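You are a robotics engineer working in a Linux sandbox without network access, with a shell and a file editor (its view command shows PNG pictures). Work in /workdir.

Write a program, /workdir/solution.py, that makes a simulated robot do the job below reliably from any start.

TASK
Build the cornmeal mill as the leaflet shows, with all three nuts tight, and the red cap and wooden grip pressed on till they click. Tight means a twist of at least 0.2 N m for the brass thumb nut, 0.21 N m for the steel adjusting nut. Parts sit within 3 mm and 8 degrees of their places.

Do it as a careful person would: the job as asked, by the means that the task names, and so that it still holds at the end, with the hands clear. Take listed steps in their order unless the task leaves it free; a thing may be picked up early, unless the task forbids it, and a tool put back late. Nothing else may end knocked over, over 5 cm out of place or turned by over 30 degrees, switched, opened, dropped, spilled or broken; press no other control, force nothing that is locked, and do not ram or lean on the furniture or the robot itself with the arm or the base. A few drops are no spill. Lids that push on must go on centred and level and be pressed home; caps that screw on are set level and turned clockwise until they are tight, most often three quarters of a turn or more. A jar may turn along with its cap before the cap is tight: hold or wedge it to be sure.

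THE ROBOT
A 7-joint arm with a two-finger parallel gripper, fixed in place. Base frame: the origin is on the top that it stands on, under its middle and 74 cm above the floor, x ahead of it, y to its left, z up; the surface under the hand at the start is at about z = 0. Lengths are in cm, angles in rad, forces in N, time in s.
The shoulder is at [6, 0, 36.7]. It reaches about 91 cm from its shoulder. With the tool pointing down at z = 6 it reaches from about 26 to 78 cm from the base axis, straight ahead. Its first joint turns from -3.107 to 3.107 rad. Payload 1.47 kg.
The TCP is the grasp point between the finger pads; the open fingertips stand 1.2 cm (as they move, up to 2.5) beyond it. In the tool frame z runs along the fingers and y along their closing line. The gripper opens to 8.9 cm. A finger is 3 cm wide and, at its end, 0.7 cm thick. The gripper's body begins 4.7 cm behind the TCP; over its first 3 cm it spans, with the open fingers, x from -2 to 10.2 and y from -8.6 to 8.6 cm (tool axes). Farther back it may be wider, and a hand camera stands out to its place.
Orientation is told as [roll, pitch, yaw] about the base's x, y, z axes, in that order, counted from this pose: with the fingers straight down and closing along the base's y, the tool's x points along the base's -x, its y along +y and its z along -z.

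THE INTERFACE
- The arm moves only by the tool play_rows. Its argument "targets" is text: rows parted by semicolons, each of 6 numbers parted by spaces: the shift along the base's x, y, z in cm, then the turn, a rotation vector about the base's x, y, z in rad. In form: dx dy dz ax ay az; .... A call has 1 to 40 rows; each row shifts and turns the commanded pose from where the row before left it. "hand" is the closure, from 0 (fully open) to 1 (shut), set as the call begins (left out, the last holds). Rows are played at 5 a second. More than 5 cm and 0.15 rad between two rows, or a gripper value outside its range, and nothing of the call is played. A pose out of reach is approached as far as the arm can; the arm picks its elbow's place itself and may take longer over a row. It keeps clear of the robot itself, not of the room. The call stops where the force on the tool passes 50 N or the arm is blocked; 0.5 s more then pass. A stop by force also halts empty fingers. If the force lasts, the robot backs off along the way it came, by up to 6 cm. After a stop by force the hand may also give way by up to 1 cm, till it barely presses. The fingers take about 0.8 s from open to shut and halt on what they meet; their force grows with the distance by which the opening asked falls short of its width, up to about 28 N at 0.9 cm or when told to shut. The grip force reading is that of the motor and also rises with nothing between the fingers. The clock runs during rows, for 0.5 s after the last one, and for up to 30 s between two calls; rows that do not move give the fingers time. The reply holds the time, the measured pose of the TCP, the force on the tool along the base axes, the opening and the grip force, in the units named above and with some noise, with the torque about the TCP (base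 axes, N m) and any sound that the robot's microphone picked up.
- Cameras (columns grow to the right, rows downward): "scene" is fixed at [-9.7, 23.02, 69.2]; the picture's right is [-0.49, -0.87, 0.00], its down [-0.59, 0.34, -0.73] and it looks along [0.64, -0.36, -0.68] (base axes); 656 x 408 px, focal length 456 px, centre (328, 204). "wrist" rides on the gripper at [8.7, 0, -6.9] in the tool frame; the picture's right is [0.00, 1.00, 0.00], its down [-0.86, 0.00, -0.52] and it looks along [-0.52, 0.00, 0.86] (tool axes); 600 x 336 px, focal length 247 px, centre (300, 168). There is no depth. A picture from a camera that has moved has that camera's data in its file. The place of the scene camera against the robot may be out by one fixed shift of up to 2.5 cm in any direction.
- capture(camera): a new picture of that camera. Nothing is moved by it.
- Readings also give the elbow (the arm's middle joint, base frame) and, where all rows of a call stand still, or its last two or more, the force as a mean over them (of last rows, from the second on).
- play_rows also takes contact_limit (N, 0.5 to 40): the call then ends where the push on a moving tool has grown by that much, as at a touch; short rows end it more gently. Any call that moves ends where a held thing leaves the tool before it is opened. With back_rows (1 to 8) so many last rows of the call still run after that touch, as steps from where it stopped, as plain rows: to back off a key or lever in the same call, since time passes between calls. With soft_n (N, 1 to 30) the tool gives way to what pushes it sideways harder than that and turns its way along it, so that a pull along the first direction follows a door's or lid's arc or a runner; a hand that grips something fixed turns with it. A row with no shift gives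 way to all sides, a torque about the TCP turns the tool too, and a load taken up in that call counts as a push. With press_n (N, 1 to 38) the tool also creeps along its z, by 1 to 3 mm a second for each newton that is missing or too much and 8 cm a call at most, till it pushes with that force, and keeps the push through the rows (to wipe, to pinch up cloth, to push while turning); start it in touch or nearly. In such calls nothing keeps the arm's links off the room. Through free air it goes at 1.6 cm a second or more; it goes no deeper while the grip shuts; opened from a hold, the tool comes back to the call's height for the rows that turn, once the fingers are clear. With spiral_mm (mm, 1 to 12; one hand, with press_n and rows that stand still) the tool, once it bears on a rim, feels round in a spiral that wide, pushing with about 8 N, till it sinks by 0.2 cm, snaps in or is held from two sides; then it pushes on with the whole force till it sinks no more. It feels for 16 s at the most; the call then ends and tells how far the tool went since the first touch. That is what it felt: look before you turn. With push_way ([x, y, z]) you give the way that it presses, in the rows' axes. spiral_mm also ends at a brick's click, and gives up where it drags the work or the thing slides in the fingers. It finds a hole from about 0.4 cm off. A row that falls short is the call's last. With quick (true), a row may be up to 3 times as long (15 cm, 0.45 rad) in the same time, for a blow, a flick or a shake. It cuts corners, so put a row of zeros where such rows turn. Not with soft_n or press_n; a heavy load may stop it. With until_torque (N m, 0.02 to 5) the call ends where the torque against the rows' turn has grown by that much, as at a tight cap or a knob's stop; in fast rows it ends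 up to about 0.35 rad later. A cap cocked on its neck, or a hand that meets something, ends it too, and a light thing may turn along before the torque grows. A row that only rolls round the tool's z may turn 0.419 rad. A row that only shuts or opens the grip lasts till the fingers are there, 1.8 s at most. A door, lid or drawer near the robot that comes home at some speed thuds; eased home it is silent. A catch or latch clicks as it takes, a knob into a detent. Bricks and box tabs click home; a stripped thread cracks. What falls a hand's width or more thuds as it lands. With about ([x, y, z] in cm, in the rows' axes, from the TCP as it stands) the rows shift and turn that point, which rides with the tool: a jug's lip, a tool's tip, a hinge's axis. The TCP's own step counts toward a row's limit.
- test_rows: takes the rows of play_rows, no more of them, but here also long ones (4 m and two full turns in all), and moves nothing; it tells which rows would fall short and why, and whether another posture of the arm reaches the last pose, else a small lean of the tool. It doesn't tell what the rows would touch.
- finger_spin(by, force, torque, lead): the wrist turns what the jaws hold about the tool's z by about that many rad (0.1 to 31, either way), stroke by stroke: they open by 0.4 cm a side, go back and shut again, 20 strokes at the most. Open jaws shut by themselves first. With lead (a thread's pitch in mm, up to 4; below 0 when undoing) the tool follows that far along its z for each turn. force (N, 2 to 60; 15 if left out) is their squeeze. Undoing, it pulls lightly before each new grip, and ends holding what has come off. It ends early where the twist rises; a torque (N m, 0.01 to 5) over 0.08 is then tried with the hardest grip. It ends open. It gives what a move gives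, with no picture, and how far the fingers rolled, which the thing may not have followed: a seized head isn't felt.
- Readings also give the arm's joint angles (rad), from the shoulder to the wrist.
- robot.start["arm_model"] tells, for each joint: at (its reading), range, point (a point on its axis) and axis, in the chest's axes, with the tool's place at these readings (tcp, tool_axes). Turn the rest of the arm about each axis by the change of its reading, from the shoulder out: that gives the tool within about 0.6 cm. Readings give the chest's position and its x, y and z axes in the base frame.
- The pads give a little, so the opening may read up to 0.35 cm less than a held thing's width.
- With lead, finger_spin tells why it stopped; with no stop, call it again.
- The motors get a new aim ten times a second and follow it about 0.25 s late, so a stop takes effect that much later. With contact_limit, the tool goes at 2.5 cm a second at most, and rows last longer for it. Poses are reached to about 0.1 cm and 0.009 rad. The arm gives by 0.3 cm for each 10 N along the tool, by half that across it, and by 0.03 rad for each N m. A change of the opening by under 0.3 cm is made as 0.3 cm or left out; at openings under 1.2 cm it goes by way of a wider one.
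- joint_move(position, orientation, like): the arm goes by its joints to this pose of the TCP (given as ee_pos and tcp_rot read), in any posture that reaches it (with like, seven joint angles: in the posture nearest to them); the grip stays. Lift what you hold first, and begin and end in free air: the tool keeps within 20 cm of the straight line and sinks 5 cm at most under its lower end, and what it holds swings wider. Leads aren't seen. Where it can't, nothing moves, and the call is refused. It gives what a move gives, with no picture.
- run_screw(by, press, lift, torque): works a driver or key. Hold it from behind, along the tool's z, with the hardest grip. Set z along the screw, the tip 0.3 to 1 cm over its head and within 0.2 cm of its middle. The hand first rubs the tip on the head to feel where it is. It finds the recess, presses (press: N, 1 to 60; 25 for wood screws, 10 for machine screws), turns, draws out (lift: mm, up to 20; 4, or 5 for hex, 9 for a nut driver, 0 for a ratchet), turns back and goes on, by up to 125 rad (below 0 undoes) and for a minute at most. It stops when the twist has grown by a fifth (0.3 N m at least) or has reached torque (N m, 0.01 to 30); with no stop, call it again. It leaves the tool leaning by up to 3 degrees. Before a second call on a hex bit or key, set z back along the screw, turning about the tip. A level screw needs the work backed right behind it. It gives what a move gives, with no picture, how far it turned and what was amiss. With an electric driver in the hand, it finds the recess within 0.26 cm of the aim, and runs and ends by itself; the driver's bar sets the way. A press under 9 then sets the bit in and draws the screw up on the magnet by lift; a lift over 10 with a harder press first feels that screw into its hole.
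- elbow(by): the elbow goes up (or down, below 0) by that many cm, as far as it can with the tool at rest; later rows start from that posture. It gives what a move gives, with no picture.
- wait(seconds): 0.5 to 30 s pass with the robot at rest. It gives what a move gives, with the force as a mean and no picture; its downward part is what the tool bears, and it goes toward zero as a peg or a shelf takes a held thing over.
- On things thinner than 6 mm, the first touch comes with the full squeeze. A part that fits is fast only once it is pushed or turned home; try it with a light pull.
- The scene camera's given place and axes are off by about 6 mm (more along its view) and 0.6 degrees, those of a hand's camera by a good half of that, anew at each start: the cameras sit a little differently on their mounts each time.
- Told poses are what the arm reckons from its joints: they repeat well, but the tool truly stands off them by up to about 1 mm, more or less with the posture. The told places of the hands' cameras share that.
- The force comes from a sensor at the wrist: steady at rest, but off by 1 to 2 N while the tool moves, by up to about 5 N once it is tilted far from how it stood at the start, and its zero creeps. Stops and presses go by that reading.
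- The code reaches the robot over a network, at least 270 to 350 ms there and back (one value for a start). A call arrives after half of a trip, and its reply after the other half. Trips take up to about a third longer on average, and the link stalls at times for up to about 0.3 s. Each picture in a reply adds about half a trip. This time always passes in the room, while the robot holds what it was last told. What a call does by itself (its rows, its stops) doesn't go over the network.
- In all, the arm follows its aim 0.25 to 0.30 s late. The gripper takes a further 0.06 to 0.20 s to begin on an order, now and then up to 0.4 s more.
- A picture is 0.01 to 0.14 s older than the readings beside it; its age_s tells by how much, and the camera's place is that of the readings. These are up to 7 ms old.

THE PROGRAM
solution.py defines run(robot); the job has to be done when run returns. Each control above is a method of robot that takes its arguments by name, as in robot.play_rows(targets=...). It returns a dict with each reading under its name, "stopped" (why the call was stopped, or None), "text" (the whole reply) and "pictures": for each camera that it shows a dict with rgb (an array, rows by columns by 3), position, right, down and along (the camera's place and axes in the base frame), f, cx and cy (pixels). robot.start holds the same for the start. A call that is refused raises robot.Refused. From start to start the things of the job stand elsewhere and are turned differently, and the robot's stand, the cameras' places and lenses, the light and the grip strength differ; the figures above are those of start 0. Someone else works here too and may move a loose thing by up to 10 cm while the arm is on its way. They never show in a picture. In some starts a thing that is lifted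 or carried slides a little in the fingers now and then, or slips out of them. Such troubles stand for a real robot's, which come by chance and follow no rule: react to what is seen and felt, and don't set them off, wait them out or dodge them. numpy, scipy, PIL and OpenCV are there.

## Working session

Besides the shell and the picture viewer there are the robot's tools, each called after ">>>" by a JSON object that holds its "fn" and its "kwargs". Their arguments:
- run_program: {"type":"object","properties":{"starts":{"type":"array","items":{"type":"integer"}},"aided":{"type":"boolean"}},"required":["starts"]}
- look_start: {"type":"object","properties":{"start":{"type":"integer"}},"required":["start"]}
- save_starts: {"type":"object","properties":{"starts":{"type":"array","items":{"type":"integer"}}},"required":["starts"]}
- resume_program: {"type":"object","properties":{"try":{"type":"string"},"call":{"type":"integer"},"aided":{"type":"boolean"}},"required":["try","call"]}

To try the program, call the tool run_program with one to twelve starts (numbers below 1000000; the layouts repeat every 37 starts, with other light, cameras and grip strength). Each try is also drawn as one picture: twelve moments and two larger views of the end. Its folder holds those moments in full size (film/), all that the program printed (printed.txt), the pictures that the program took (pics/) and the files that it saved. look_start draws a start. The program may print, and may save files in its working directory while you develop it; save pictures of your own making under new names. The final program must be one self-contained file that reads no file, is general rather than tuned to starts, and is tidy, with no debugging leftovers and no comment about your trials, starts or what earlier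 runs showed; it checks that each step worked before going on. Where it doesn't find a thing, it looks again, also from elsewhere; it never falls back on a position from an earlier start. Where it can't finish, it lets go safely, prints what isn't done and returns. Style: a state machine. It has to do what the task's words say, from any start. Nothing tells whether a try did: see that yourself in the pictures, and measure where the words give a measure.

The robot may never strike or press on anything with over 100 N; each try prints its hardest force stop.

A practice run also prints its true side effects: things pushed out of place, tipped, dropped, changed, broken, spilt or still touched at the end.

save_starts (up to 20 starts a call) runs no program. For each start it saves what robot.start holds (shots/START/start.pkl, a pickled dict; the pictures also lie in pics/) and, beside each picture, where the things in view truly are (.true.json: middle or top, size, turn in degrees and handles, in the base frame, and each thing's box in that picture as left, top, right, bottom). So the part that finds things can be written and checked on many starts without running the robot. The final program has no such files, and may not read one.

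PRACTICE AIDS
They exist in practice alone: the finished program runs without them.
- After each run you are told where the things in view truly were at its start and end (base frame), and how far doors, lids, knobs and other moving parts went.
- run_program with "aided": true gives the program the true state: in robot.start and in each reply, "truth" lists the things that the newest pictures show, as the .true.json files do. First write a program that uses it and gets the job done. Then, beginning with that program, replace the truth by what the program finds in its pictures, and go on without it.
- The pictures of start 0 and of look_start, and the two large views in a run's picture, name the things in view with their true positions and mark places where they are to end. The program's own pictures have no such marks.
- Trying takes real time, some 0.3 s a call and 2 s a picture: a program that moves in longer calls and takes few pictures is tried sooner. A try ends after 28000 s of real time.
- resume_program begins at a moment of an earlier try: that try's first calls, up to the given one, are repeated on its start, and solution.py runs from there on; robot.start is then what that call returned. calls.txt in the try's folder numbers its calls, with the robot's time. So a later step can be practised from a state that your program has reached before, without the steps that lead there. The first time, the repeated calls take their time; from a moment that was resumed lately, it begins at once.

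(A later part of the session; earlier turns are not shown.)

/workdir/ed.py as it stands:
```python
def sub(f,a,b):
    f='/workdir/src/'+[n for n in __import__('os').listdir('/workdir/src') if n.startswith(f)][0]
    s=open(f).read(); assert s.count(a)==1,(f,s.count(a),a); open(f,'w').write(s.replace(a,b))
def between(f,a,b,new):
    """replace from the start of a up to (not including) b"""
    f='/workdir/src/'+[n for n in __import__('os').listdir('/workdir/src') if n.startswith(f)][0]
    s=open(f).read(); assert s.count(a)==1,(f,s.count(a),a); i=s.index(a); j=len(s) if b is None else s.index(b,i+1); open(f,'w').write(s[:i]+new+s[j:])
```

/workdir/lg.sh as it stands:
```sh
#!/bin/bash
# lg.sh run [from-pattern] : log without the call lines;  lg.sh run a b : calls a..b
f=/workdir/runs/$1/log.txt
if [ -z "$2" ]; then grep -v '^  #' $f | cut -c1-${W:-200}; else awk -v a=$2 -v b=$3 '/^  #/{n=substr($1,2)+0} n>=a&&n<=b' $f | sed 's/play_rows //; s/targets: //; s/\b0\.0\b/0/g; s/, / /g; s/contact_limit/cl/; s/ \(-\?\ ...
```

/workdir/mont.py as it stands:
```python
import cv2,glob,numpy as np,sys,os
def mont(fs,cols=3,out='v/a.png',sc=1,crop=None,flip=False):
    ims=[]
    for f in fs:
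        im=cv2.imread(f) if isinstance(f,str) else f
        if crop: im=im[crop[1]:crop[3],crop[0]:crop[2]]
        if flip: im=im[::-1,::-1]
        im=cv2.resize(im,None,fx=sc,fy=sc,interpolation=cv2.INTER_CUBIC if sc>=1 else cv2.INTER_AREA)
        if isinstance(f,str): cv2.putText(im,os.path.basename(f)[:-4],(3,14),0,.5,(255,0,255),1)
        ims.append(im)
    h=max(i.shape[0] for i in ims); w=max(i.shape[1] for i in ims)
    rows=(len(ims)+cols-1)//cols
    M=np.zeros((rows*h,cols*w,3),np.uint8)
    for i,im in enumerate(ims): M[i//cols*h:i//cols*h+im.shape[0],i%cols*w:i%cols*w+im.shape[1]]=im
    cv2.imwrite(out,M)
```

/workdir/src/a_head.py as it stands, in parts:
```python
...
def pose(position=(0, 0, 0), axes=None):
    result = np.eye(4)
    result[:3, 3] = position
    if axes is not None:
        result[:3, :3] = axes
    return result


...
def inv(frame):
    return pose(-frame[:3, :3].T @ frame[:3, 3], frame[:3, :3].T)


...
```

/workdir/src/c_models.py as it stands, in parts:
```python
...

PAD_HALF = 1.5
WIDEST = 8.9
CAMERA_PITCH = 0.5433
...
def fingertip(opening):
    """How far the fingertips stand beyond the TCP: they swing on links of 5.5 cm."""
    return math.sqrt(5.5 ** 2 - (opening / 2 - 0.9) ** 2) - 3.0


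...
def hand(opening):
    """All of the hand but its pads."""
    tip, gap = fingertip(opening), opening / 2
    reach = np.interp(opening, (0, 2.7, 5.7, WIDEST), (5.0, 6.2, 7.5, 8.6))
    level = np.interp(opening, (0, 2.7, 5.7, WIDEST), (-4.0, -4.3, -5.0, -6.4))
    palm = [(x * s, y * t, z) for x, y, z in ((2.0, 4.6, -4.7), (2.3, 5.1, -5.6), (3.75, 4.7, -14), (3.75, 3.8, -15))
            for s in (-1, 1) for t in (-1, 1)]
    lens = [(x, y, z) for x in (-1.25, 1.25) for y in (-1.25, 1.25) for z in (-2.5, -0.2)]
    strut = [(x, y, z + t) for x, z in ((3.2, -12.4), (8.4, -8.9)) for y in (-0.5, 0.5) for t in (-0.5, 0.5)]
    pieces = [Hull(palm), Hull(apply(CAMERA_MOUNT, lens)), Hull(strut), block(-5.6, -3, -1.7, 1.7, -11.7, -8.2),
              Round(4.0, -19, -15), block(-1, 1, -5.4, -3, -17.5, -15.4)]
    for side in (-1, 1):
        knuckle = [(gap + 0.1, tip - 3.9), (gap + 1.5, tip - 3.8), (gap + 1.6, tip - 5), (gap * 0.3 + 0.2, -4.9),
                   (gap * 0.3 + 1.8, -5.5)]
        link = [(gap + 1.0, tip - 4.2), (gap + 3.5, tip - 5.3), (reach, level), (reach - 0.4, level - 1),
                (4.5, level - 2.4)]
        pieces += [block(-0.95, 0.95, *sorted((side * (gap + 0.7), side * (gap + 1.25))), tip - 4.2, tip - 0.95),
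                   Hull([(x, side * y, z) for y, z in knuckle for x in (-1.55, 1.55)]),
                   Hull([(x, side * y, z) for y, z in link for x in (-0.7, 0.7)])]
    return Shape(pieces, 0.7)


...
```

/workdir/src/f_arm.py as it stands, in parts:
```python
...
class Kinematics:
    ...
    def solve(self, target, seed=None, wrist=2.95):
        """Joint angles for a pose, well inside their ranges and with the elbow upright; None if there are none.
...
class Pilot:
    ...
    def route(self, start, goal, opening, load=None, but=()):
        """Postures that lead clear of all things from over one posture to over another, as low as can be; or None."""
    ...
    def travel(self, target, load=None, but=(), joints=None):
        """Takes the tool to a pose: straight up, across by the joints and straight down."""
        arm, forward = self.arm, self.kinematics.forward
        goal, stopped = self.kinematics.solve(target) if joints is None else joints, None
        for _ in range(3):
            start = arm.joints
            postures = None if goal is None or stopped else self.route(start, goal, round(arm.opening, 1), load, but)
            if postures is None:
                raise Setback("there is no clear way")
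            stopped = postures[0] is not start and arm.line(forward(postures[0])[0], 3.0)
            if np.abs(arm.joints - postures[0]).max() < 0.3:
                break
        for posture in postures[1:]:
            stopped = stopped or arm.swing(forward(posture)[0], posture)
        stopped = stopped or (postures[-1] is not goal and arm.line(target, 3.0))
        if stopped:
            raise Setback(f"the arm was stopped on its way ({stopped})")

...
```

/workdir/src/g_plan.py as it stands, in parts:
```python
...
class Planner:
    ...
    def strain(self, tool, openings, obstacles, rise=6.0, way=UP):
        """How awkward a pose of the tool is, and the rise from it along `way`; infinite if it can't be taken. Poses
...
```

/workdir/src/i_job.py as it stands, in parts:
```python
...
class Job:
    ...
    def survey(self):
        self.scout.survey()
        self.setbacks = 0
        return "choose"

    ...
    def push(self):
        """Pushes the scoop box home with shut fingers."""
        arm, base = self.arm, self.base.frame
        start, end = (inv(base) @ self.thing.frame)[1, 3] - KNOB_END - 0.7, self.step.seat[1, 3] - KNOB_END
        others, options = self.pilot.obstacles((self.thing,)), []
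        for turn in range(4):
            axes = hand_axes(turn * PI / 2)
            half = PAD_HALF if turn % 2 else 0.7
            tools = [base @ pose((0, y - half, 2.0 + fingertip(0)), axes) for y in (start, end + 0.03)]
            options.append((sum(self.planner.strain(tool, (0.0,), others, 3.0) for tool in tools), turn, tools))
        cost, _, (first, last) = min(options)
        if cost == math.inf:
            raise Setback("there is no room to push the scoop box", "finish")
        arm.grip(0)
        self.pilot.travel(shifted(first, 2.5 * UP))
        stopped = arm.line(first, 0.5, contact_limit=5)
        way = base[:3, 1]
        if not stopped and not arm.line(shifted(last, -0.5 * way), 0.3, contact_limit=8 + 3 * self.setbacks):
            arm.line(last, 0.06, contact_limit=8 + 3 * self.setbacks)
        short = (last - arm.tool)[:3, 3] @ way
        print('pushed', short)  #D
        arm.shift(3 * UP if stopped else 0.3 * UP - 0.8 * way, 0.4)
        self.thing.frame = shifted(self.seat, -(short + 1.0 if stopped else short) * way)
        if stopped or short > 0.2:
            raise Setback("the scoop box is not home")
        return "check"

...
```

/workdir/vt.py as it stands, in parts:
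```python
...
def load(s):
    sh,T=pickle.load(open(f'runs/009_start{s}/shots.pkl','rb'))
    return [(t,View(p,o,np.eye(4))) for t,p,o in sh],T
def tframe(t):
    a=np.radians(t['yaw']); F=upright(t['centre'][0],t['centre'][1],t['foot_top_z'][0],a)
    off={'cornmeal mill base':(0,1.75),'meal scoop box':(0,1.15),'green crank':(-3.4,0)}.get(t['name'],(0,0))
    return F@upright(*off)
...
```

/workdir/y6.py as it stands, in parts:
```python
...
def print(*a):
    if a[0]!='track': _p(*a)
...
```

```bash
cd /workdir && ./lg.sh 046_start14 60 102 | cut -c1-210; echo; ./lg.sh 046_start15 76 96 | cut -c1-210
```

```text
  #60 t117.9 wait {seconds: .5} -> [38.75 1.2 9.63] [-0.004 -.002 .787] F [-0.1 -.5 .2] M [0.06 -.03 -.02] o 3.01 0    
  #61 capture
confirm scoop box .56 [-0.016 -.012  .   ] .003
  #62 t121.0 {(4 [-0.002 -.027 -3.562 0 0 .003]) cl: 5} -> [38.79 1.18 6.1] [-0.004 -.002 .787] F [0.2 -.1 .1] M [0.01 .03 0] o 3.01 0    
  #63 t122.3 wait {seconds: .5} -> [38.76 1.18 6.1] [-0.004 -.002 .787] F [0.2 -.1 .1] M [0.01 .03 -.01] o 3.01 0    
  #64 capture
confirm scoop box .47 [-0.004  .072  .   ] .005
== grasp scoop box
  #65 t124.1 {(1 [0.003 .015 0 0 0 .002])} -> [38.76 1.17 6.1] [-0.004 -.002 .787] F [0.1 -.1 .2] M [0.01 .01 0] o 3.01 .2    
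  #66 t126.8 {(9 [0 0 -2.438]) cl: 5} -> [38.78 1.21 3.67] [-0.004 -.002 .787] F [0.1 -.3 .3] M [0.04 .02 0] o 3.01 .1    
  #67 t129.0 {(4 [0 0 0]) hand: 1.0} -> [38.77 1.21 3.68] [-0.004 -.002 .787] F [0.2 -.2 .2] M [0.04 .03 0] o 1.61 27.7    
  #68 t130.3 wait {seconds: .5} -> [38.77 1.21 3.68] [-0.004 -.002 .787] F [0.3 -.2 .1] M [0.02 .03 0] o 1.61 28.1    
  #69 capture
held .59 [ .014  .    -.031] [0. . .]
  #70 t133.0 {(6 [0 0 3.0])} -> [38.69 1.24 6.66] [-0.004 0 .787] F [-0.2 -.2 -.5] M [0.01 -.01 0] o 1.61 28.1    || box[42.0 4.6 4.8] y-45 t0 z3.4
== slide scoop box
  #71 t134.6 {(2 [-0.026 .064 3.028 -.002 -.004 -.002])} -> [38.69 1.24 9.65] [-0.004 0 .787] F [-0.2 -.3 -.5] M [0.01 -.03 0] o 1.61 28.0    || box[42.1 4.6 7.8] y-45 t0 z6.4
  #72 t136.4 joint_move {like: [0.06 .1 -.02 2.75 .01 .29 1.77]} -> [39.11 1.3 10.15] [-0.01 0 1.398] F [-0.3 -.2 -.5] M [0 -.05 0] o 1.61 27.9 [0.089 .098 -.047 2.754 .009 .281 1.778]   || box[39.9 6.0 8.3] y-
  #73 t138.2 joint_move {like: [0.06 .08 -.02 2.74 .01 .32 1.15]} -> [39.55 1.22 10.77] [-0.005 -.002 2.011] F [0 -.5 -.5] M [0.04 -.02 -.01] o 1.61 28.1 [0.023 .084 .012 2.737 .005 .318 1.161]   || box[37.5 5.
  #74 t140.0 joint_move {like: [0.06 .07 -.02 2.72 .02 .35 .53]} -> [39.87 1.25 11.27] [-0.003 .003 2.623] F [0 -.2 -.5] M [0.02 -.04 .01] o 1.61 27.9 [-0.024 .072 .059 2.726 -.009 .339 .562]   || box[35.7 3.6 
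  #75 t141.8 joint_move {like: [0.06 .06 -.02 2.71 .01 .37 -.08]} -> [40.2 1.13 11.89] [-0.007 .002 -3.046] F [-0.3 -.4 -.6] M [0.06 -.07 0] o 1.61 27.7 [-0.068 .059 .098 2.712 .002 .37 -.07]   || box[35.4 .7 1
  #76 t143.6 joint_move {like: [0.05 .04 -.02 2.7 .01 .4 -.69]} -> [40.55 1.02 12.49] [-0.004 0 -2.431] F [-0.2 -.3 -.7] M [0.06 -.06 -.02] o 1.61 28.0 [-0.098 .045 .124 2.697 -.005 .401 -.681]   || box[36.9 -2
  #77 t145.4 joint_move {like: [0.05 .03 -.02 2.69 0 .43 -1.3]} -> [40.92 1.03 13.13] [0 -.004 -1.818] F [-0.5 -.3 -.4] M [0.07 -.08 0] o 1.61 28.5 [-0.115 .031 .145 2.686 -.019 .426 -1.278]   || box[39.7 -3.6 
  #78 t147.2 joint_move {like: [0.03 .02 -.01 2.67 -.01 .45 -1.91]} -> [41.1 .94 13.73] [0 -.002 -1.201] F [-0.1 -.2 -.4] M [0.06 -.02 0] o 1.61 28.6 [-0.127 .016 .154 2.677 -.009 .449 -1.908]   || box[42.8 -3.
  #79 t149.1 joint_move {like: [0.01 .02 0 2.62 .06 .55 -2.6]} -> [41.46 .85 14.42] [0 .063 -.588] F [-0.2 -.4 -.6] M [0.06 -.01 -.01] o 1.61 28.1 [-0.143 .026 .154 2.62 .061 .55 -2.595]   || box[45.3 -1.7 12.2
  #80 t150.4 wait {seconds: .5} -> [41.45 .86 14.42] [0 .061 -.59] F [-0.2 -.4 -.6] M [0.06 0 -.02] o 1.61 27.9    
  #81 capture
track .63 .63 [ .019 -.006  .     .001  .002  .001] 
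base .82 [ .043 -.021  .028] [ .     .    -.001]
  #82 t155.1 {(8 [0 -0 -7.0]) cl: 5} -> [41.41 .81 7.39] [0 .061 -.59] F [-0.2 -.3 -.4] M [0.06 -.02 .01] o 1.61 28.0    || box[45.3 -1.8 5.2] y-124 t4 z3.5
  #83 t157.0 {(5 [0 0 -2.0]) cl: 5} -> [41.38 .84 5.4] [0 .061 -.59] F [-0.4 -.3 -.4] M [0.06 -.02 -.01] o 1.61 27.7    || box[45.2 -1.7 3.2] y-124 t4 z1.5
  #84 t161.9 {(20 [4.745 -3.14 -.342]) cl: 5} -> [46.22 -2.42 5.06] [0 .054 -.588] F [0 -.1 1.6] M [-0.08 -.15 .03] o 1.61 28.1    || box[50.1 -5.0 2.9] y-124 t3 z1.2
  #85 t164.5 {(7 [1.454 -.962 -.614 -.033 -.05 0]) cl: 5} -> [47.63 -3.32 4.48] [0 .004 -.588] F [0 -.6 .5] M [0.04 -.02 .02] o 1.61 27.8  stopped in row 7: the force on the tool changed by as much as was asked
== release scoop box
true hold ('meal scoop box' array([-0.1   .04  .06]) 0)
  #86 t166.4 {(4 [0 0 0]) hand: .6629213483146068} -> [47.61 -3.3 4.39] [0 .005 -.588] F [-0.1 -.4 .1] M [0.05 -.02 0] o 3.01 0    
  #87 t168.2 {(4 [-0.012 -.038 2.503 0 0 -.003])} -> [47.56 -3.41 6.96] [0 .004 -.588] F [-0.2 -.3 .1] M [0.05 -.05 -.01] o 3.01 0    
== push scoop box
  #88 t170.3 {(4 [0 0 0]) hand: 1.0} -> [47.57 -3.4 6.93] [0 .005 -.588] F [-0.3 -.4 .1] M [0.06 -.05 0] o 0 21.8    
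  #89 t171.5 {(1 [-0.105 -.03 2.923 -0 .002 .001])} -> [47.51 -3.38 9.92] [0 .003 -.587] F [0 -.4 .1] M [0.08 -.03 -.01] o 0 22.2    
  #90 t174.3 joint_move {like: [-0.06 .26 -0 2.5 0 .38 -1.04]} -> [46.06 -2.22 9.87] [-0.001 0 -2.159] F [-0.2 -.5 .3] M [0.09 -.02 -.01] o 0 22.0 [-0.026 .265 -.026 2.501 .019 .375 -1.052]   
  #91 t175.5 {(1 [0 -0 -2.977])} -> [46.12 -2.24 6.91] [0 0 -2.157] F [0.1 -.4 .4] M [0.07 .01 0] o 0 21.9    
  #92 t177.4 {(5 [0 0 -2.5]) cl: 5} -> [46.07 -2.22 5.26] [0 0 -2.157] F [-1.1 -.5 1.7] M [0.08 -.06 0] o 0 21.9  stopped in row 5: the force on the tool changed by as much as was asked; the commanded pose now 
pushed 2.5134774271529174
  #93 t179.9 {(8 [0 0 3.0])} -> [46.02 -2.23 8.25] [0 0 -2.157] F [-0.3 -.3 .2] M [0.05 -.05 0] o 0 22.0    || box[51.7 -6.0 2.6] y-124 t0 z1.2
push: the scoop box is not home
== recover scoop box
saved 93 cpu 24
  #94 t183.1 {(6 [0 0 5.75]) cl: 8} -> [45.97 -2.22 14.02] [0 0 -2.157] F [-0.3 -.2 0] M [0.04 -.05 -.01] o 0 22.1    
== push scoop box
  #95 t184.9 {(4 [0 0 0]) hand: 1.0} -> [46.0 -2.22 14.04] [0 0 -2.157] F [-0.1 -.2 0] M [0.03 -.03 0] o 0 21.2    
  #96 t186.2 joint_move {like: [-0.03 .23 -0 2.55 0 .36 -1.02]} -> [44.66 -1.26 9.88] [0 0 -2.155] F [-0.2 -.5 .2] M [0.09 -.04 0] o 0 21.9 [-0.023 .234 -.009 2.552 .005 .356 -1.023]   
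  #97 t187.5 {(2 [0 0 -3.0])} -> [44.63 -1.3 6.98] [0 0 -2.157] F [-0.1 -.4 .6] M [0.07 -.04 -.01] o 0 21.7    
  #98 t189.4 {(5 [0 0 -2.5]) cl: 5} -> [44.62 -1.28 4.48] [0 0 -2.157] F [-0.3 -.3 .3] M [0.05 -.04 0] o 0 21.7    
  #99 t192.9 {(13 [3.122 -2.066 0]) cl: 14} -> [47.72 -3.32 4.41] [0 0 -2.157] F [-0.7 -.2 .2] M [0.05 -.07 -.01] o 0 21.8    || box[53.2 -7.1 2.6] y-124 t0 z1.2
  #100 t195.6 {(9 [0.417 -.276 0]) cl: 14} -> [47.86 -3.45 4.41] [-0.005 -.002 -2.155] F [-7.9 2.9 4.3] M [0.06 -.07 -.02] o 0 21.4    || box[53.4 -7.2 2.6] y-124 t0 z1.2
pushed .3419398337213897
  #101 t197.2 {(3 [-0.667 .442 .3])} -> [47.57 -3.18 4.74] [0.001 0 -2.157] F [-0.2 -.5 .2] M [0.09 -.04 0] o 0 21.8    
push: the scoop box is not home
== recover scoop box
saved 101 cpu 24
  #102 t201.3 {(8 [0 0 8.0]) cl: 8} -> [47.48 -3.17 12.73] [0 0 -2.157] F [-0.3 -.2 .4] M [0.04 -.05 -.01] o 0 22.0    
== push scoop box

  #76 t150.2 {(19 [2.367 -5.174 -.342]) cl: 5} -> [52.79 2.59 5.04] [-0.002 .058 -1.143] F [-0.1 .2 -.5] M [-0.01 -.04 .02] o 1.6 27.6    || box[54.7 -1.7 2.9] y-155 t3 z1.2
  #77 t152.4 {(7 [0.725 -1.586 -.616 -.055 -.025 0]) cl: 5} -> [53.51 .99 4.45] [-0.002 .002 -1.141] F [0.3 .8 1.0] M [0.01 -.05 .03] o 1.6 27.6    || box[55.5 -3.4 2.6] y-155 t0 z1.2
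== release scoop box
true hold ('meal scoop box' array([-0.07  .1   .07]) 0)
  #78 t154.5 {(4 [0 0 0]) hand: .6629213483146068} -> [53.5 .93 4.38] [-0.002 .002 -1.141] F [0 .1 -.2] M [-0.02 -.01 -.01] o 2.99 .2    || box[55.5 -3.5 2.6] y-155 t0 z1.2
  #79 t156.2 {(4 [-0.082 .063 2.468 .001 .003 .001])} -> [53.35 1.03 6.89] [-0.002 .002 -1.141] F [-0.2 .1 -.4] M [-0.01 -.03 0] o 2.99 .1    
== push scoop box
  #80 t158.3 {(4 [0 0 0]) hand: 1.0} -> [53.39 1.03 6.88] [-0.002 .002 -1.141] F [0 0 -.2] M [0.01 .01 0] o 0 22.3    
  #81 t159.7 {(1 [-0.201 .023 2.85 0 .002 -.002])} -> [53.14 1.06 9.71] [-0.002 .002 -1.141] F [-0.3 -.3 -.4] M [0.04 -.03 .01] o 0 22.2    
  #82 t162.6 joint_move {like: [0.06 .42 0 2.25 0 .48 -.37]} -> [52.82 2.77 9.8] [0 -.001 -2.712] F [-0.2 0 -.1] M [0.02 -.03 0] o 0 21.4 [0.061 .419 0 2.244 0 .48 -.37]   
  #83 t163.7 {(1 [0.003 0 -2.874])} -> [52.85 2.78 6.91] [0 -.001 -2.711] F [-0.3 .1 -.6] M [-0.01 -.04 0] o 0 21.8    
  #84 t165.6 {(5 [0 0 -2.5]) cl: 5} -> [52.78 2.73 4.45] [0 -.001 -2.711] F [0 -.2 .1] M [0.03 -.01 0] o 0 21.9    
  #85 t168.0 {(8 [0.908 -1.985 0]) cl: 8} -> [53.62 .77 4.41] [0 -.001 -2.711] F [-0.2 .1 -.1] M [0.01 -.02 -.01] o 0 22.5    || box[56.4 -5.3 2.6] y-156 t0 z1.2
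  #86 t170.8 {(9 [0.208 -.455 0]) cl: 8} -> [53.61 .65 4.41] [-0.003 -.003 -2.707] F [-3.9 5.7 2.1] M [0.01 0 -.02] o 0 21.4    || box[56.4 -5.4 2.6] y-155 t0 z1.2
pushed .4321585441746554
  #87 t172.2 {(3 [-0.333 .728 .3])} -> [53.5 1.01 4.76] [0 -.002 -2.71] F [-0.1 -.2 -.1] M [0 0 .01] o 0 22.4    
push: the scoop box is not home
== recover scoop box
saved 87 cpu 24
  #88 t176.4 {(8 [0 0 8.0]) cl: 8} -> [53.48 .98 12.71] [0 -.002 -2.71] F [-0.2 .1 -.2] M [-0.03 -.03 -.01] o 0 22.0    
== push scoop box
  #89 t178.2 {(4 [0 0 0]) hand: 1.0} -> [53.51 .98 12.73] [0 -.002 -2.71] F [0 0 -.3] M [-0.02 -.01 0] o 0 22.5    
  #90 t181.1 joint_move {like: [0.04 .42 0 2.24 0 .48 -1.96]} -> [53.04 2.08 9.88] [-0.004 -.002 -1.138] F [0.1 0 -.1] M [-0.01 0 .01] o 0 22.0 [0.045 .421 0 2.236 -.003 .487 -1.955]   
  #91 t182.3 {(2 [0.003 0 -3.003])} -> [53.05 2.09 6.95] [-0.004 -.002 -1.14] F [0.1 -.1 -.2] M [0 0 -.01] o 0 21.9    
  #92 t184.2 {(5 [0 0 -2.5]) cl: 5} -> [53.1 2.07 4.42] [-0.004 -.002 -1.14] F [0 -.1 0] M [0.02 -.01 -.01] o 0 21.7    
  #93 t185.8 {(3 [0.275 -.602 0]) cl: 11} -> [53.36 1.42 4.45] [-0.004 -.002 -1.14] F [-0.1 0 -.2] M [-0.01 -.03 -.01] o 0 22.1    
  #94 t188.5 {(9 [0.208 -.455 0]) cl: 11} -> [53.54 1.1 4.4] [-0.004 -.002 -1.14] F [-0.1 -.1 -.3] M [0 -.01 0] o 0 21.8    
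pushed .0704907991990258
  #95 t189.9 {(3 [-0.333 .728 .3])} -> [53.14 1.75 4.74] [-0.004 -.002 -1.14] F [0 -.3 -.4] M [0.05 0 -.01] o 0 22.1    
== check scoop box
  #96 t191.5 {(3 [0 0 6.0])} -> [53.15 1.74 10.7] [-0.004 -.002 -1.14] F [-0.1 0 -.6] M [-0.01 -.02 0] o 0 21.7    
```

```bash
cd /workdir && ./lg.sh 046_start12 200 212 | cut -c1-230; ./lg.sh 046_start12 226 228 | cut -c1-200;  ./lg.sh 046_start12 234 252 | cut -c1-200; cat > ev.py <<'EOF'
exec(open('vt.py').read())
WANT={'meal scoop box':(0,-2.3),'green burr housing':(0,0),'cream hopper':(0,0),'black spacer':(0,0),'steel adjusting nut':(0,0),'red spindle cap':(0,0),'wooden crank grip':(7.5,0),'green crank':(0,0),'upper grinding burr':(0,0),'lower grinding burr':(0,0),'bronze bearing':(0,0)}
for run in sys.argv[1:]:
    D=pickle.load(open(f'runs/{run}/survey.pkl','rb')); now=D['now']; now=list(now.values()) if isinstance(now,dict) else now
    B=[tframe(t) for t in now if 'mill base' in t['name']][0]; out=[]
    for t in now:
        if t['name'] in WANT:
            F=inv(B)@tframe(t); d=F[:2,3]-WANT[t['name']]
            out.append(f"{t['name'].split()[-1][:5]} {d[0]:.2f},{d[1]:.2f}")
    print(run,' | '.join(out))
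EOF
python3 ev.py 045_start0 045_start2 045_start4 045_start8 045_start16 046_start11 046_start12 046_start13 046_start14 046_start15 046_start18 | sed 's/0\./\./g'
```

```text
  #200 t381.7 wait {seconds: .5} -> [33.54 18.74 9.27] [0.002 .6 1.827] F [0.1 .4 .2] M [-0.02 .02 0] o 6.68 0    
  #201 capture
confirm lower burr .74 [ .028 -.008  .   ] -.001
  #202 t384.9 {(5 [0.028 -.008 -4.0 0 0 -.001]) cl: 5} -> [33.66 18.81 5.28] [0.002 .6 1.827] F [0.4 .6 .3] M [-0.05 .06 -.03] o 6.68 0    
  #203 t386.2 wait {seconds: .5} -> [33.64 18.79 5.3] [0.002 .6 1.827] F [0 .5 .1] M [-0.05 0 0] o 6.68 0    
  #204 capture
confirm lower burr .77 [0.018 .008 .   ] -0
== grasp lower burr
  #205 t387.9 {(1 [0.012 .008 0 0 0 -0])} -> [33.64 18.79 5.29] [0.002 .6 1.827] F [0 .7 0] M [-0.08 .01 -.01] o 6.68 .1    
  #206 t390.3 {(7 [0 0 -2.0]) cl: 5} -> [33.62 18.81 3.25] [0.002 .6 1.827] F [0 .7 .2] M [-0.07 .01 -.01] o 6.68 .1    
  #207 t392.4 {(4 [0 0 0]) hand: 1.0} -> [33.62 18.83 3.26] [0 .598 1.827] F [0.1 .8 .6] M [0.02 -.03 0] o 5.8 27.9    
  #208 t393.6 wait {seconds: .5} -> [33.62 18.84 3.26] [0 .598 1.827] F [-0.5 1.1 .4] M [-0.03 .05 .01] o 5.8 27.5    || burr[33.7 18.3 1.3] y-45 t0 z0.4
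  #209 capture
held .78 [-0.048 -.001  .034] [-0.    -.    -.001]
  #210 t396.0 {(6 [0 0 3.0])} -> [33.69 18.79 5.9] [-0.002 .597 1.826] F [0.4 1.0 .2] M [-0.11 .04 -.04] o 2.44 2.4  stopped in row 6: the held thing left the tool; the commanded pose is now the measured one  || burr[33.8 18.3 1.3
grasp: the lower burr has left the fingers
== recover lower burr
saved 210 cpu 30
  #211 t400.1 {(8 [0 0 8.0]) cl: 8} -> [33.62 18.77 13.9] [-0.002 .597 1.828] F [0.1 .3 .2] M [-0.02 .02 -.01] o 0 23.0    
== choose lower burr
saved 211 cpu 30
== seek lower burr
saved 211 cpu 30
  #212 t401.9 {(4 [0 0 0]) hand: 1.0} -> [33.64 18.8 13.91] [-0.002 .597 1.828] F [0 .5 .3] M [-0.03 .02 0] o 0 22.5    
  #226 capture
confirm lower burr .05 [-0.168 -.157  .   ] .126
  #227 t433.9 {(3 [0 0 5.0])} -> [33.69 18.76 10.3] [0 .599 1.845] F [-0.2 .7 -.2] M [-0.11 -.02 .01] o 6.72 0    
approach: the lower burr is not where it was
== choose lower burr
saved 227 cpu 34
== approach lower burr
  #228 t436.9 {(4 [0 0 0]) hand: .2471910112359551} -> [33.7 18.78 10.27] [0 .6 1.845] F [-0.4 .9 -.1] M [-0.12 -.04 .02] o 6.72 0    
  #234 capture
confirm lower burr .78 [-0.004 -.008 -.   ] -0
== grasp lower burr
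  #235 t446.4 {(1 [-0.002 -.004 0 0 0 -0])} -> [37.08 19.06 5.3] [0 .604 1.063] F [-0.1 .4 .6] M [0 -.04 .04] o 6.72 0    
  #236 t448.7 {(7 [0 0 -2.0]) cl: 5} -> [37.08 19.08 3.21] [0 .604 1.063] F [-0.5 .5 .3] M [-0.03 -.07 .07] o 6.72 .2    
  #237 t451.0 {(4 [0 0 0]) hand: 1.0} -> [37.12 19.08 3.24] [-0.002 .602 1.063] F [-0.3 .2 1.0] M [0.04 .05 .06] o 5.8 27.4    
  #238 t452.3 wait {seconds: .5} -> [37.13 19.08 3.24] [-0.002 .602 1.063] F [-0.1 .7 .7] M [-0.08 0 .09] o 5.8 28.2    
  #239 capture
held .79 [-0.049 -.007  .05 ] [-0.002 -.003 -.001]
  #240 t454.9 {(6 [0 0 3.0])} -> [37.06 19.06 6.22] [-0.002 .602 1.063] F [-0.3 .4 -2.9] M [-0.02 -.04 .04] o 5.8 27.7    || burr[36.7 18.5 4.3] y-44 t0 z3.4
== aim lower burr
saved 240 cpu 35
  #241 t457.5 {(7 [-0.084 .059 20.914 -.003 .001 .001])} -> [37.11 19.1 15.66] [-0.005 .602 1.061] F [0 .6 .1] M [-0.07 0 .03] o 0 20.1  stopped in row 4: the held thing left the tool; the commanded p
aim: there is no clear way
== recover lower burr
saved 241 cpu 36
  #242 t459.7 {(3 [0 0 3.0]) cl: 8} -> [37.14 19.12 18.68] [-0.004 .604 1.063] F [-0.1 .6 .3] M [-0.06 -.03 .04] o 0 20.7    
== choose lower burr
saved 242 cpu 36
== seek lower burr
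saved 242 cpu 36
  #243 t461.5 {(4 [0 0 0]) hand: 1.0} -> [37.15 19.11 18.65] [-0.004 .604 1.063] F [-0.3 .7 .4] M [-0.06 -.05 .06] o 0 20.5    
  #244 t465.7 joint_move {like: [0.54 -.26 -0 3.07 0 .04 -0]} -> [32.3 15.86 15.25] [0.004 .297 -2.599] F [-0.1 1.0 0] M [-0.14 0 -.02] o 0 20.2 [0.541 -.258 -.016 3.063 -.061 .04 .045]   
  #245 t467.1 wait {seconds: .5} -> [32.31 15.87 15.25] [0.004 .297 -2.601] F [-0.2 .6 -.3] M [-0.08 -.03 -.01] o 0 20.4    
  #246 capture
  #247 t471.2 joint_move {like: [0.09 -.06 -.01 2.65 .77 .75 -2.29]} -> [38.24 10.62 16.87] [-0.002 .497 -1.405] F [-0.6 .8 .4] M [-0.13 -.07 -.02] o 0 20.4 [0.208 -.058 -.122 2.656 .763 .745 -2.276] 
  #248 t472.6 wait {seconds: .5} -> [38.23 10.64 16.88] [-0.002 .496 -1.405] F [-0.5 .8 .5] M [-0.14 -.06 -.02] o 0 20.2    
  #249 capture
== choose lower burr
saved 249 cpu 37
== approach lower burr
  #250 t477.0 {(4 [0 0 0]) hand: .2471910112359551} -> [38.24 10.63 16.88] [-0.002 .496 -1.396] F [-0.6 .8 .1] M [-0.11 -.05 -.01] o 6.68 0    
  #251 t481.0 joint_move {like: [0.68 .26 -.3 2.38 .39 .91 .21]} -> [36.42 16.39 12.25] [-0.031 -.422 3.002] F [-0.5 .6 .5] M [-0.08 -.08 .03] o 6.72 .1 [0.646 .262 -.272 2.375 .38 .913 .222]   
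  #252 t484.9 joint_move {like: [1.15 .58 -.49 2.1 .03 1.08 2.7]} -> [37.33 19.13 9.29] [-0.002 .6 1.071] F [-0.7 .6 -.1] M [-0.08 -.08 .09] o 6.72 .1 [1.154 .581 -.492 2.103 .035 1.075 2.7]   
045_start0 box .07,.06 | burr .12,-.01 | beari .04,.05 | burr -.02,-.03 | housi .04,.05 | hoppe -.02,-.03 | crank .16,.09 | space -.04,.11 | nut .04,.05 | cap .04,.05 | grip -.05,-.01
045_start2 box .15,-.16 | burr .03,-.02 | beari .03,-.02 | burr .03,-.02 | housi .03,-.02 | hoppe .13,-.04 | crank .08,-.08 | space -.07,-.00 | nut .03,-.02 | cap .03,-.02 | grip -.04,-.04
045_start4 box .07,-.01 | burr .07,.13 | beari .02,-.00 | burr .07,.13 | housi .02,-.00 | hoppe .11,.04 | crank .16,.09 | space -.02,.09 | nut .02,-.00 | cap .02,-.00 | grip .06,.15
045_start8 box .12,-.02 | burr -.02,-.04 | beari -.02,-.04 | burr -.02,-.04 | housi -.01,.06 | hoppe .09,.05 | crank .19,-.06 | space -.01,.06 | nut -.02,-.04 | cap -.02,-.04 | grip .01,-.13
045_start16 box -.04,-.07 | burr .07,-.08 | beari .07,-.08 | burr .07,-.08 | housi .07,-.08 | hoppe -.03,-.10 | crank .19,-.06 | space .04,.02 | nut .04,.02 | cap .04,.02 | grip .02,-.05
046_start11 box .05,-.17 | burr .02,-.00 | beari -.07,.02 | burr .02,-.00 | housi -.00,-.10 | hoppe .07,-.22 | crank .14,-.01 | space -.07,.02 | nut .02,-.00 | cap .02,-.00 | grip -.03,.10
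046_start12 box -.04,-.02 | burr .02,-.03 | beari -.04,.05 | burr -.04,.05 | housi .02,-.03 | hoppe .10,.03 | crank .14,-.00 | space -.12,-.01 | nut .02,-.03 | cap .02,-.03 | grip -.02,-.05
046_start13 box -.06,-.18 | burr .01,.04 | beari .06,-.10 | burr -.03,-.05 | housi -.08,-.14 | hoppe .01,-.18 | crank .15,-.02 | space -.03,-.05 | nut -.03,-.05 | cap -.03,-.05 | grip .03,-.20
046_start14 box .01,.26 | burr -1.70,-33.09 | beari -9.33,-25.65 | burr -13.31,-17.60 | housi -6.08,25.15 | hoppe 5.73,3.70 | crank 16.00,27.77 | space 15.91,-35.89 | nut 4.78,-29.40 | cap 9.89,15.42 | grip -4.78,17.82
046_start15 box .09,.23 | burr -.05,.04 | beari -.05,.04 | burr .08,.09 | housi -.00,-.09 | hoppe -.05,.04 | crank .18,.06 | space -.05,.04 | nut .04,-.00 | cap .04,-.00 | grip .01,-.07
046_start18 box -.07,-.07 | burr .07,.02 | beari -.02,-.00 | burr .07,.02 | housi -.12,-.03 | hoppe -.12,-.03 | crank .19,-.03 | space -.05,.09 | nut -.02,-.00 | cap -.02,-.00 | grip .09,.04
```

```bash
cd /workdir; ls start0/pics; python3 -c "
import json;d=json.load(open('start0/pics/000_scene.json'));print({k:(v if len(str(v))<600 else str(v)[:600]) for k,v in d.items()})"
```

```text
000_scene.json
000_scene.png
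000_wrist.json
000_wrist.png
{'position': [-9.7, 23.02, 69.2], 'right': [-0.4931, -0.87, 0.0], 'down': [-0.5924, 0.3357, -0.7324], 'along': [0.6372, -0.3611, -0.6809], 'f': 455.7, 'cx': 328.0, 'cy': 204.0, 'age_s': 0.095}
```

View /workdir/runs/046_start14/film.png

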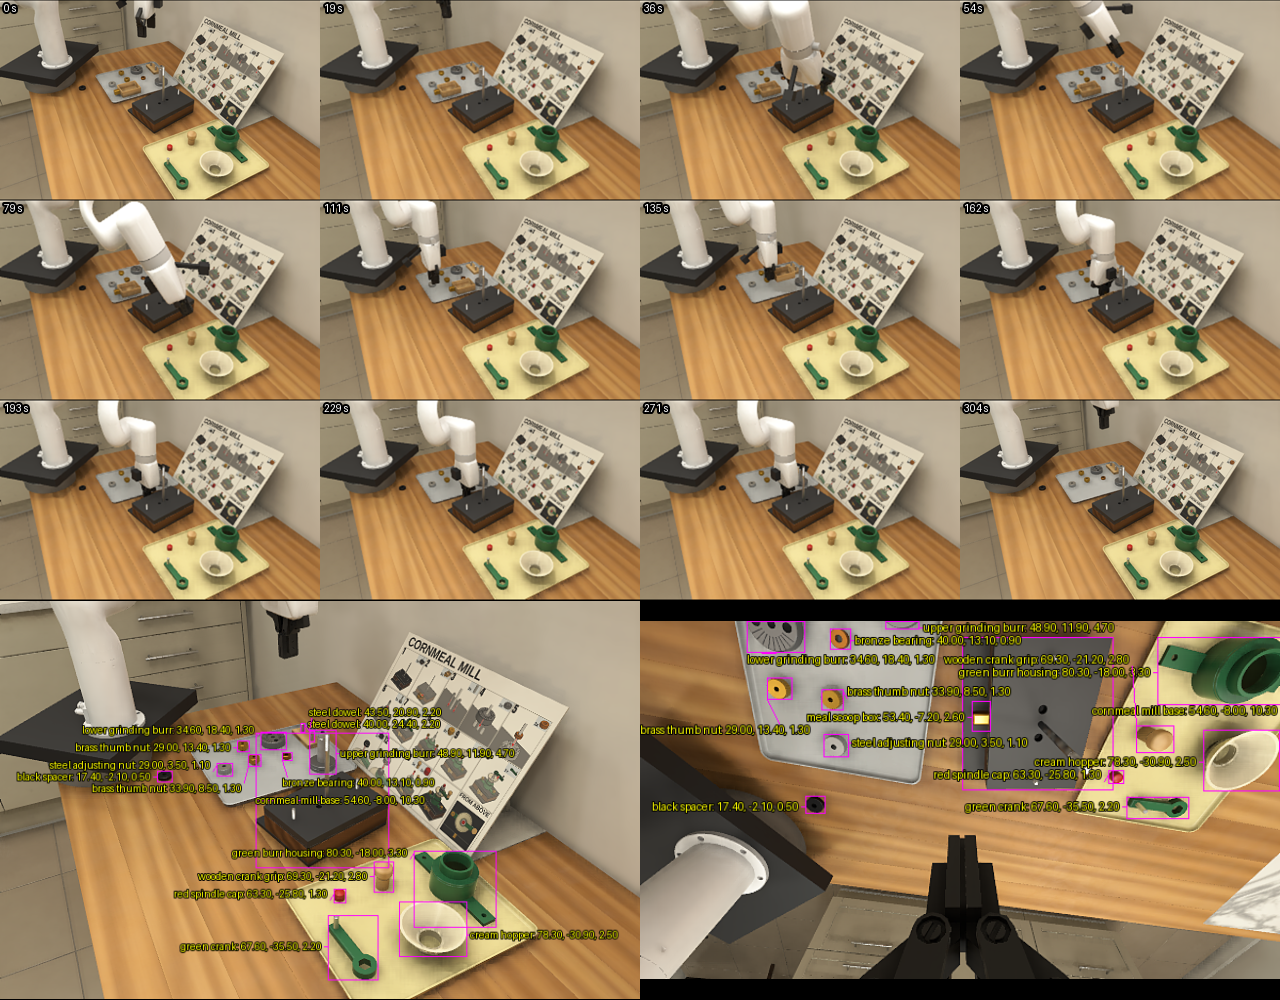

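```bash
cd /workdir && cat > e1.py <<'EOF'
exec(open('ed.py').read())
sub('i_','''            half = PAD_HALF if turn % 2 else 0.7
            tools = [base @ pose((0, y - half, 2.0 + fingertip(0)), axes) for y in (start, end + 0.03)]
            options.append((sum(self.planner.strain(tool, (0.0,), others, 3.0) for tool in tools), turn, tools))
''','''            half, cost = (PAD_HALF, 0.0) if turn % 2 else (FINGER_BACK, 1.0)
            tools = [base @ pose((0, y - half, 2.0 + fingertip(0)), axes) for y in (start, end + 0.12)]
            options.append((cost + sum(self.planner.strain(tool, (0.0,), others, 3.0) for tool in tools), turn, tools))
''')
sub('i_','''        if stopped or short > 0.2:
''','''        if (stopped or short > 0.25) and self.setbacks < 3:
''')
sub('c_','PAD_HALF = 1.5\n','PAD_HALF, FINGER_BACK = 1.5, 1.3\n')
sub('c_','side * (gap + 1.25))), tip - 4.2','side * (gap + FINGER_BACK))), tip - 4.2')
sub('f_','''            postures = None if goal is None or stopped else self.route(start, goal, round(arm.opening, 1), load, but)
''','''            postures = None if goal is None else self.route(start, goal, round(arm.opening, 1), load, but)
''')
sub('f_','''            if np.abs(arm.joints - postures[0]).max() < 0.3:
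''','''            if stopped or np.abs(arm.joints - postures[0]).max() < 0.3:
''')
sub('f_','''        goal, stopped = self.kinematics.solve(target) if joints is None else joints, None
''','''        goal = self.kinematics.solve(target) if joints is None else joints
''')
EOF
grep -n "PAD_HALF = \|gap + 1.25" src/*.py
```

```text
src/c_models.py:3:PAD_HALF = 1.5
src/c_models.py:39:        pieces += [block(-0.95, 0.95, *sorted((side * (gap + 0.7), side * (gap + 1.25))), tip - 4.2, tip - 0.95),
```

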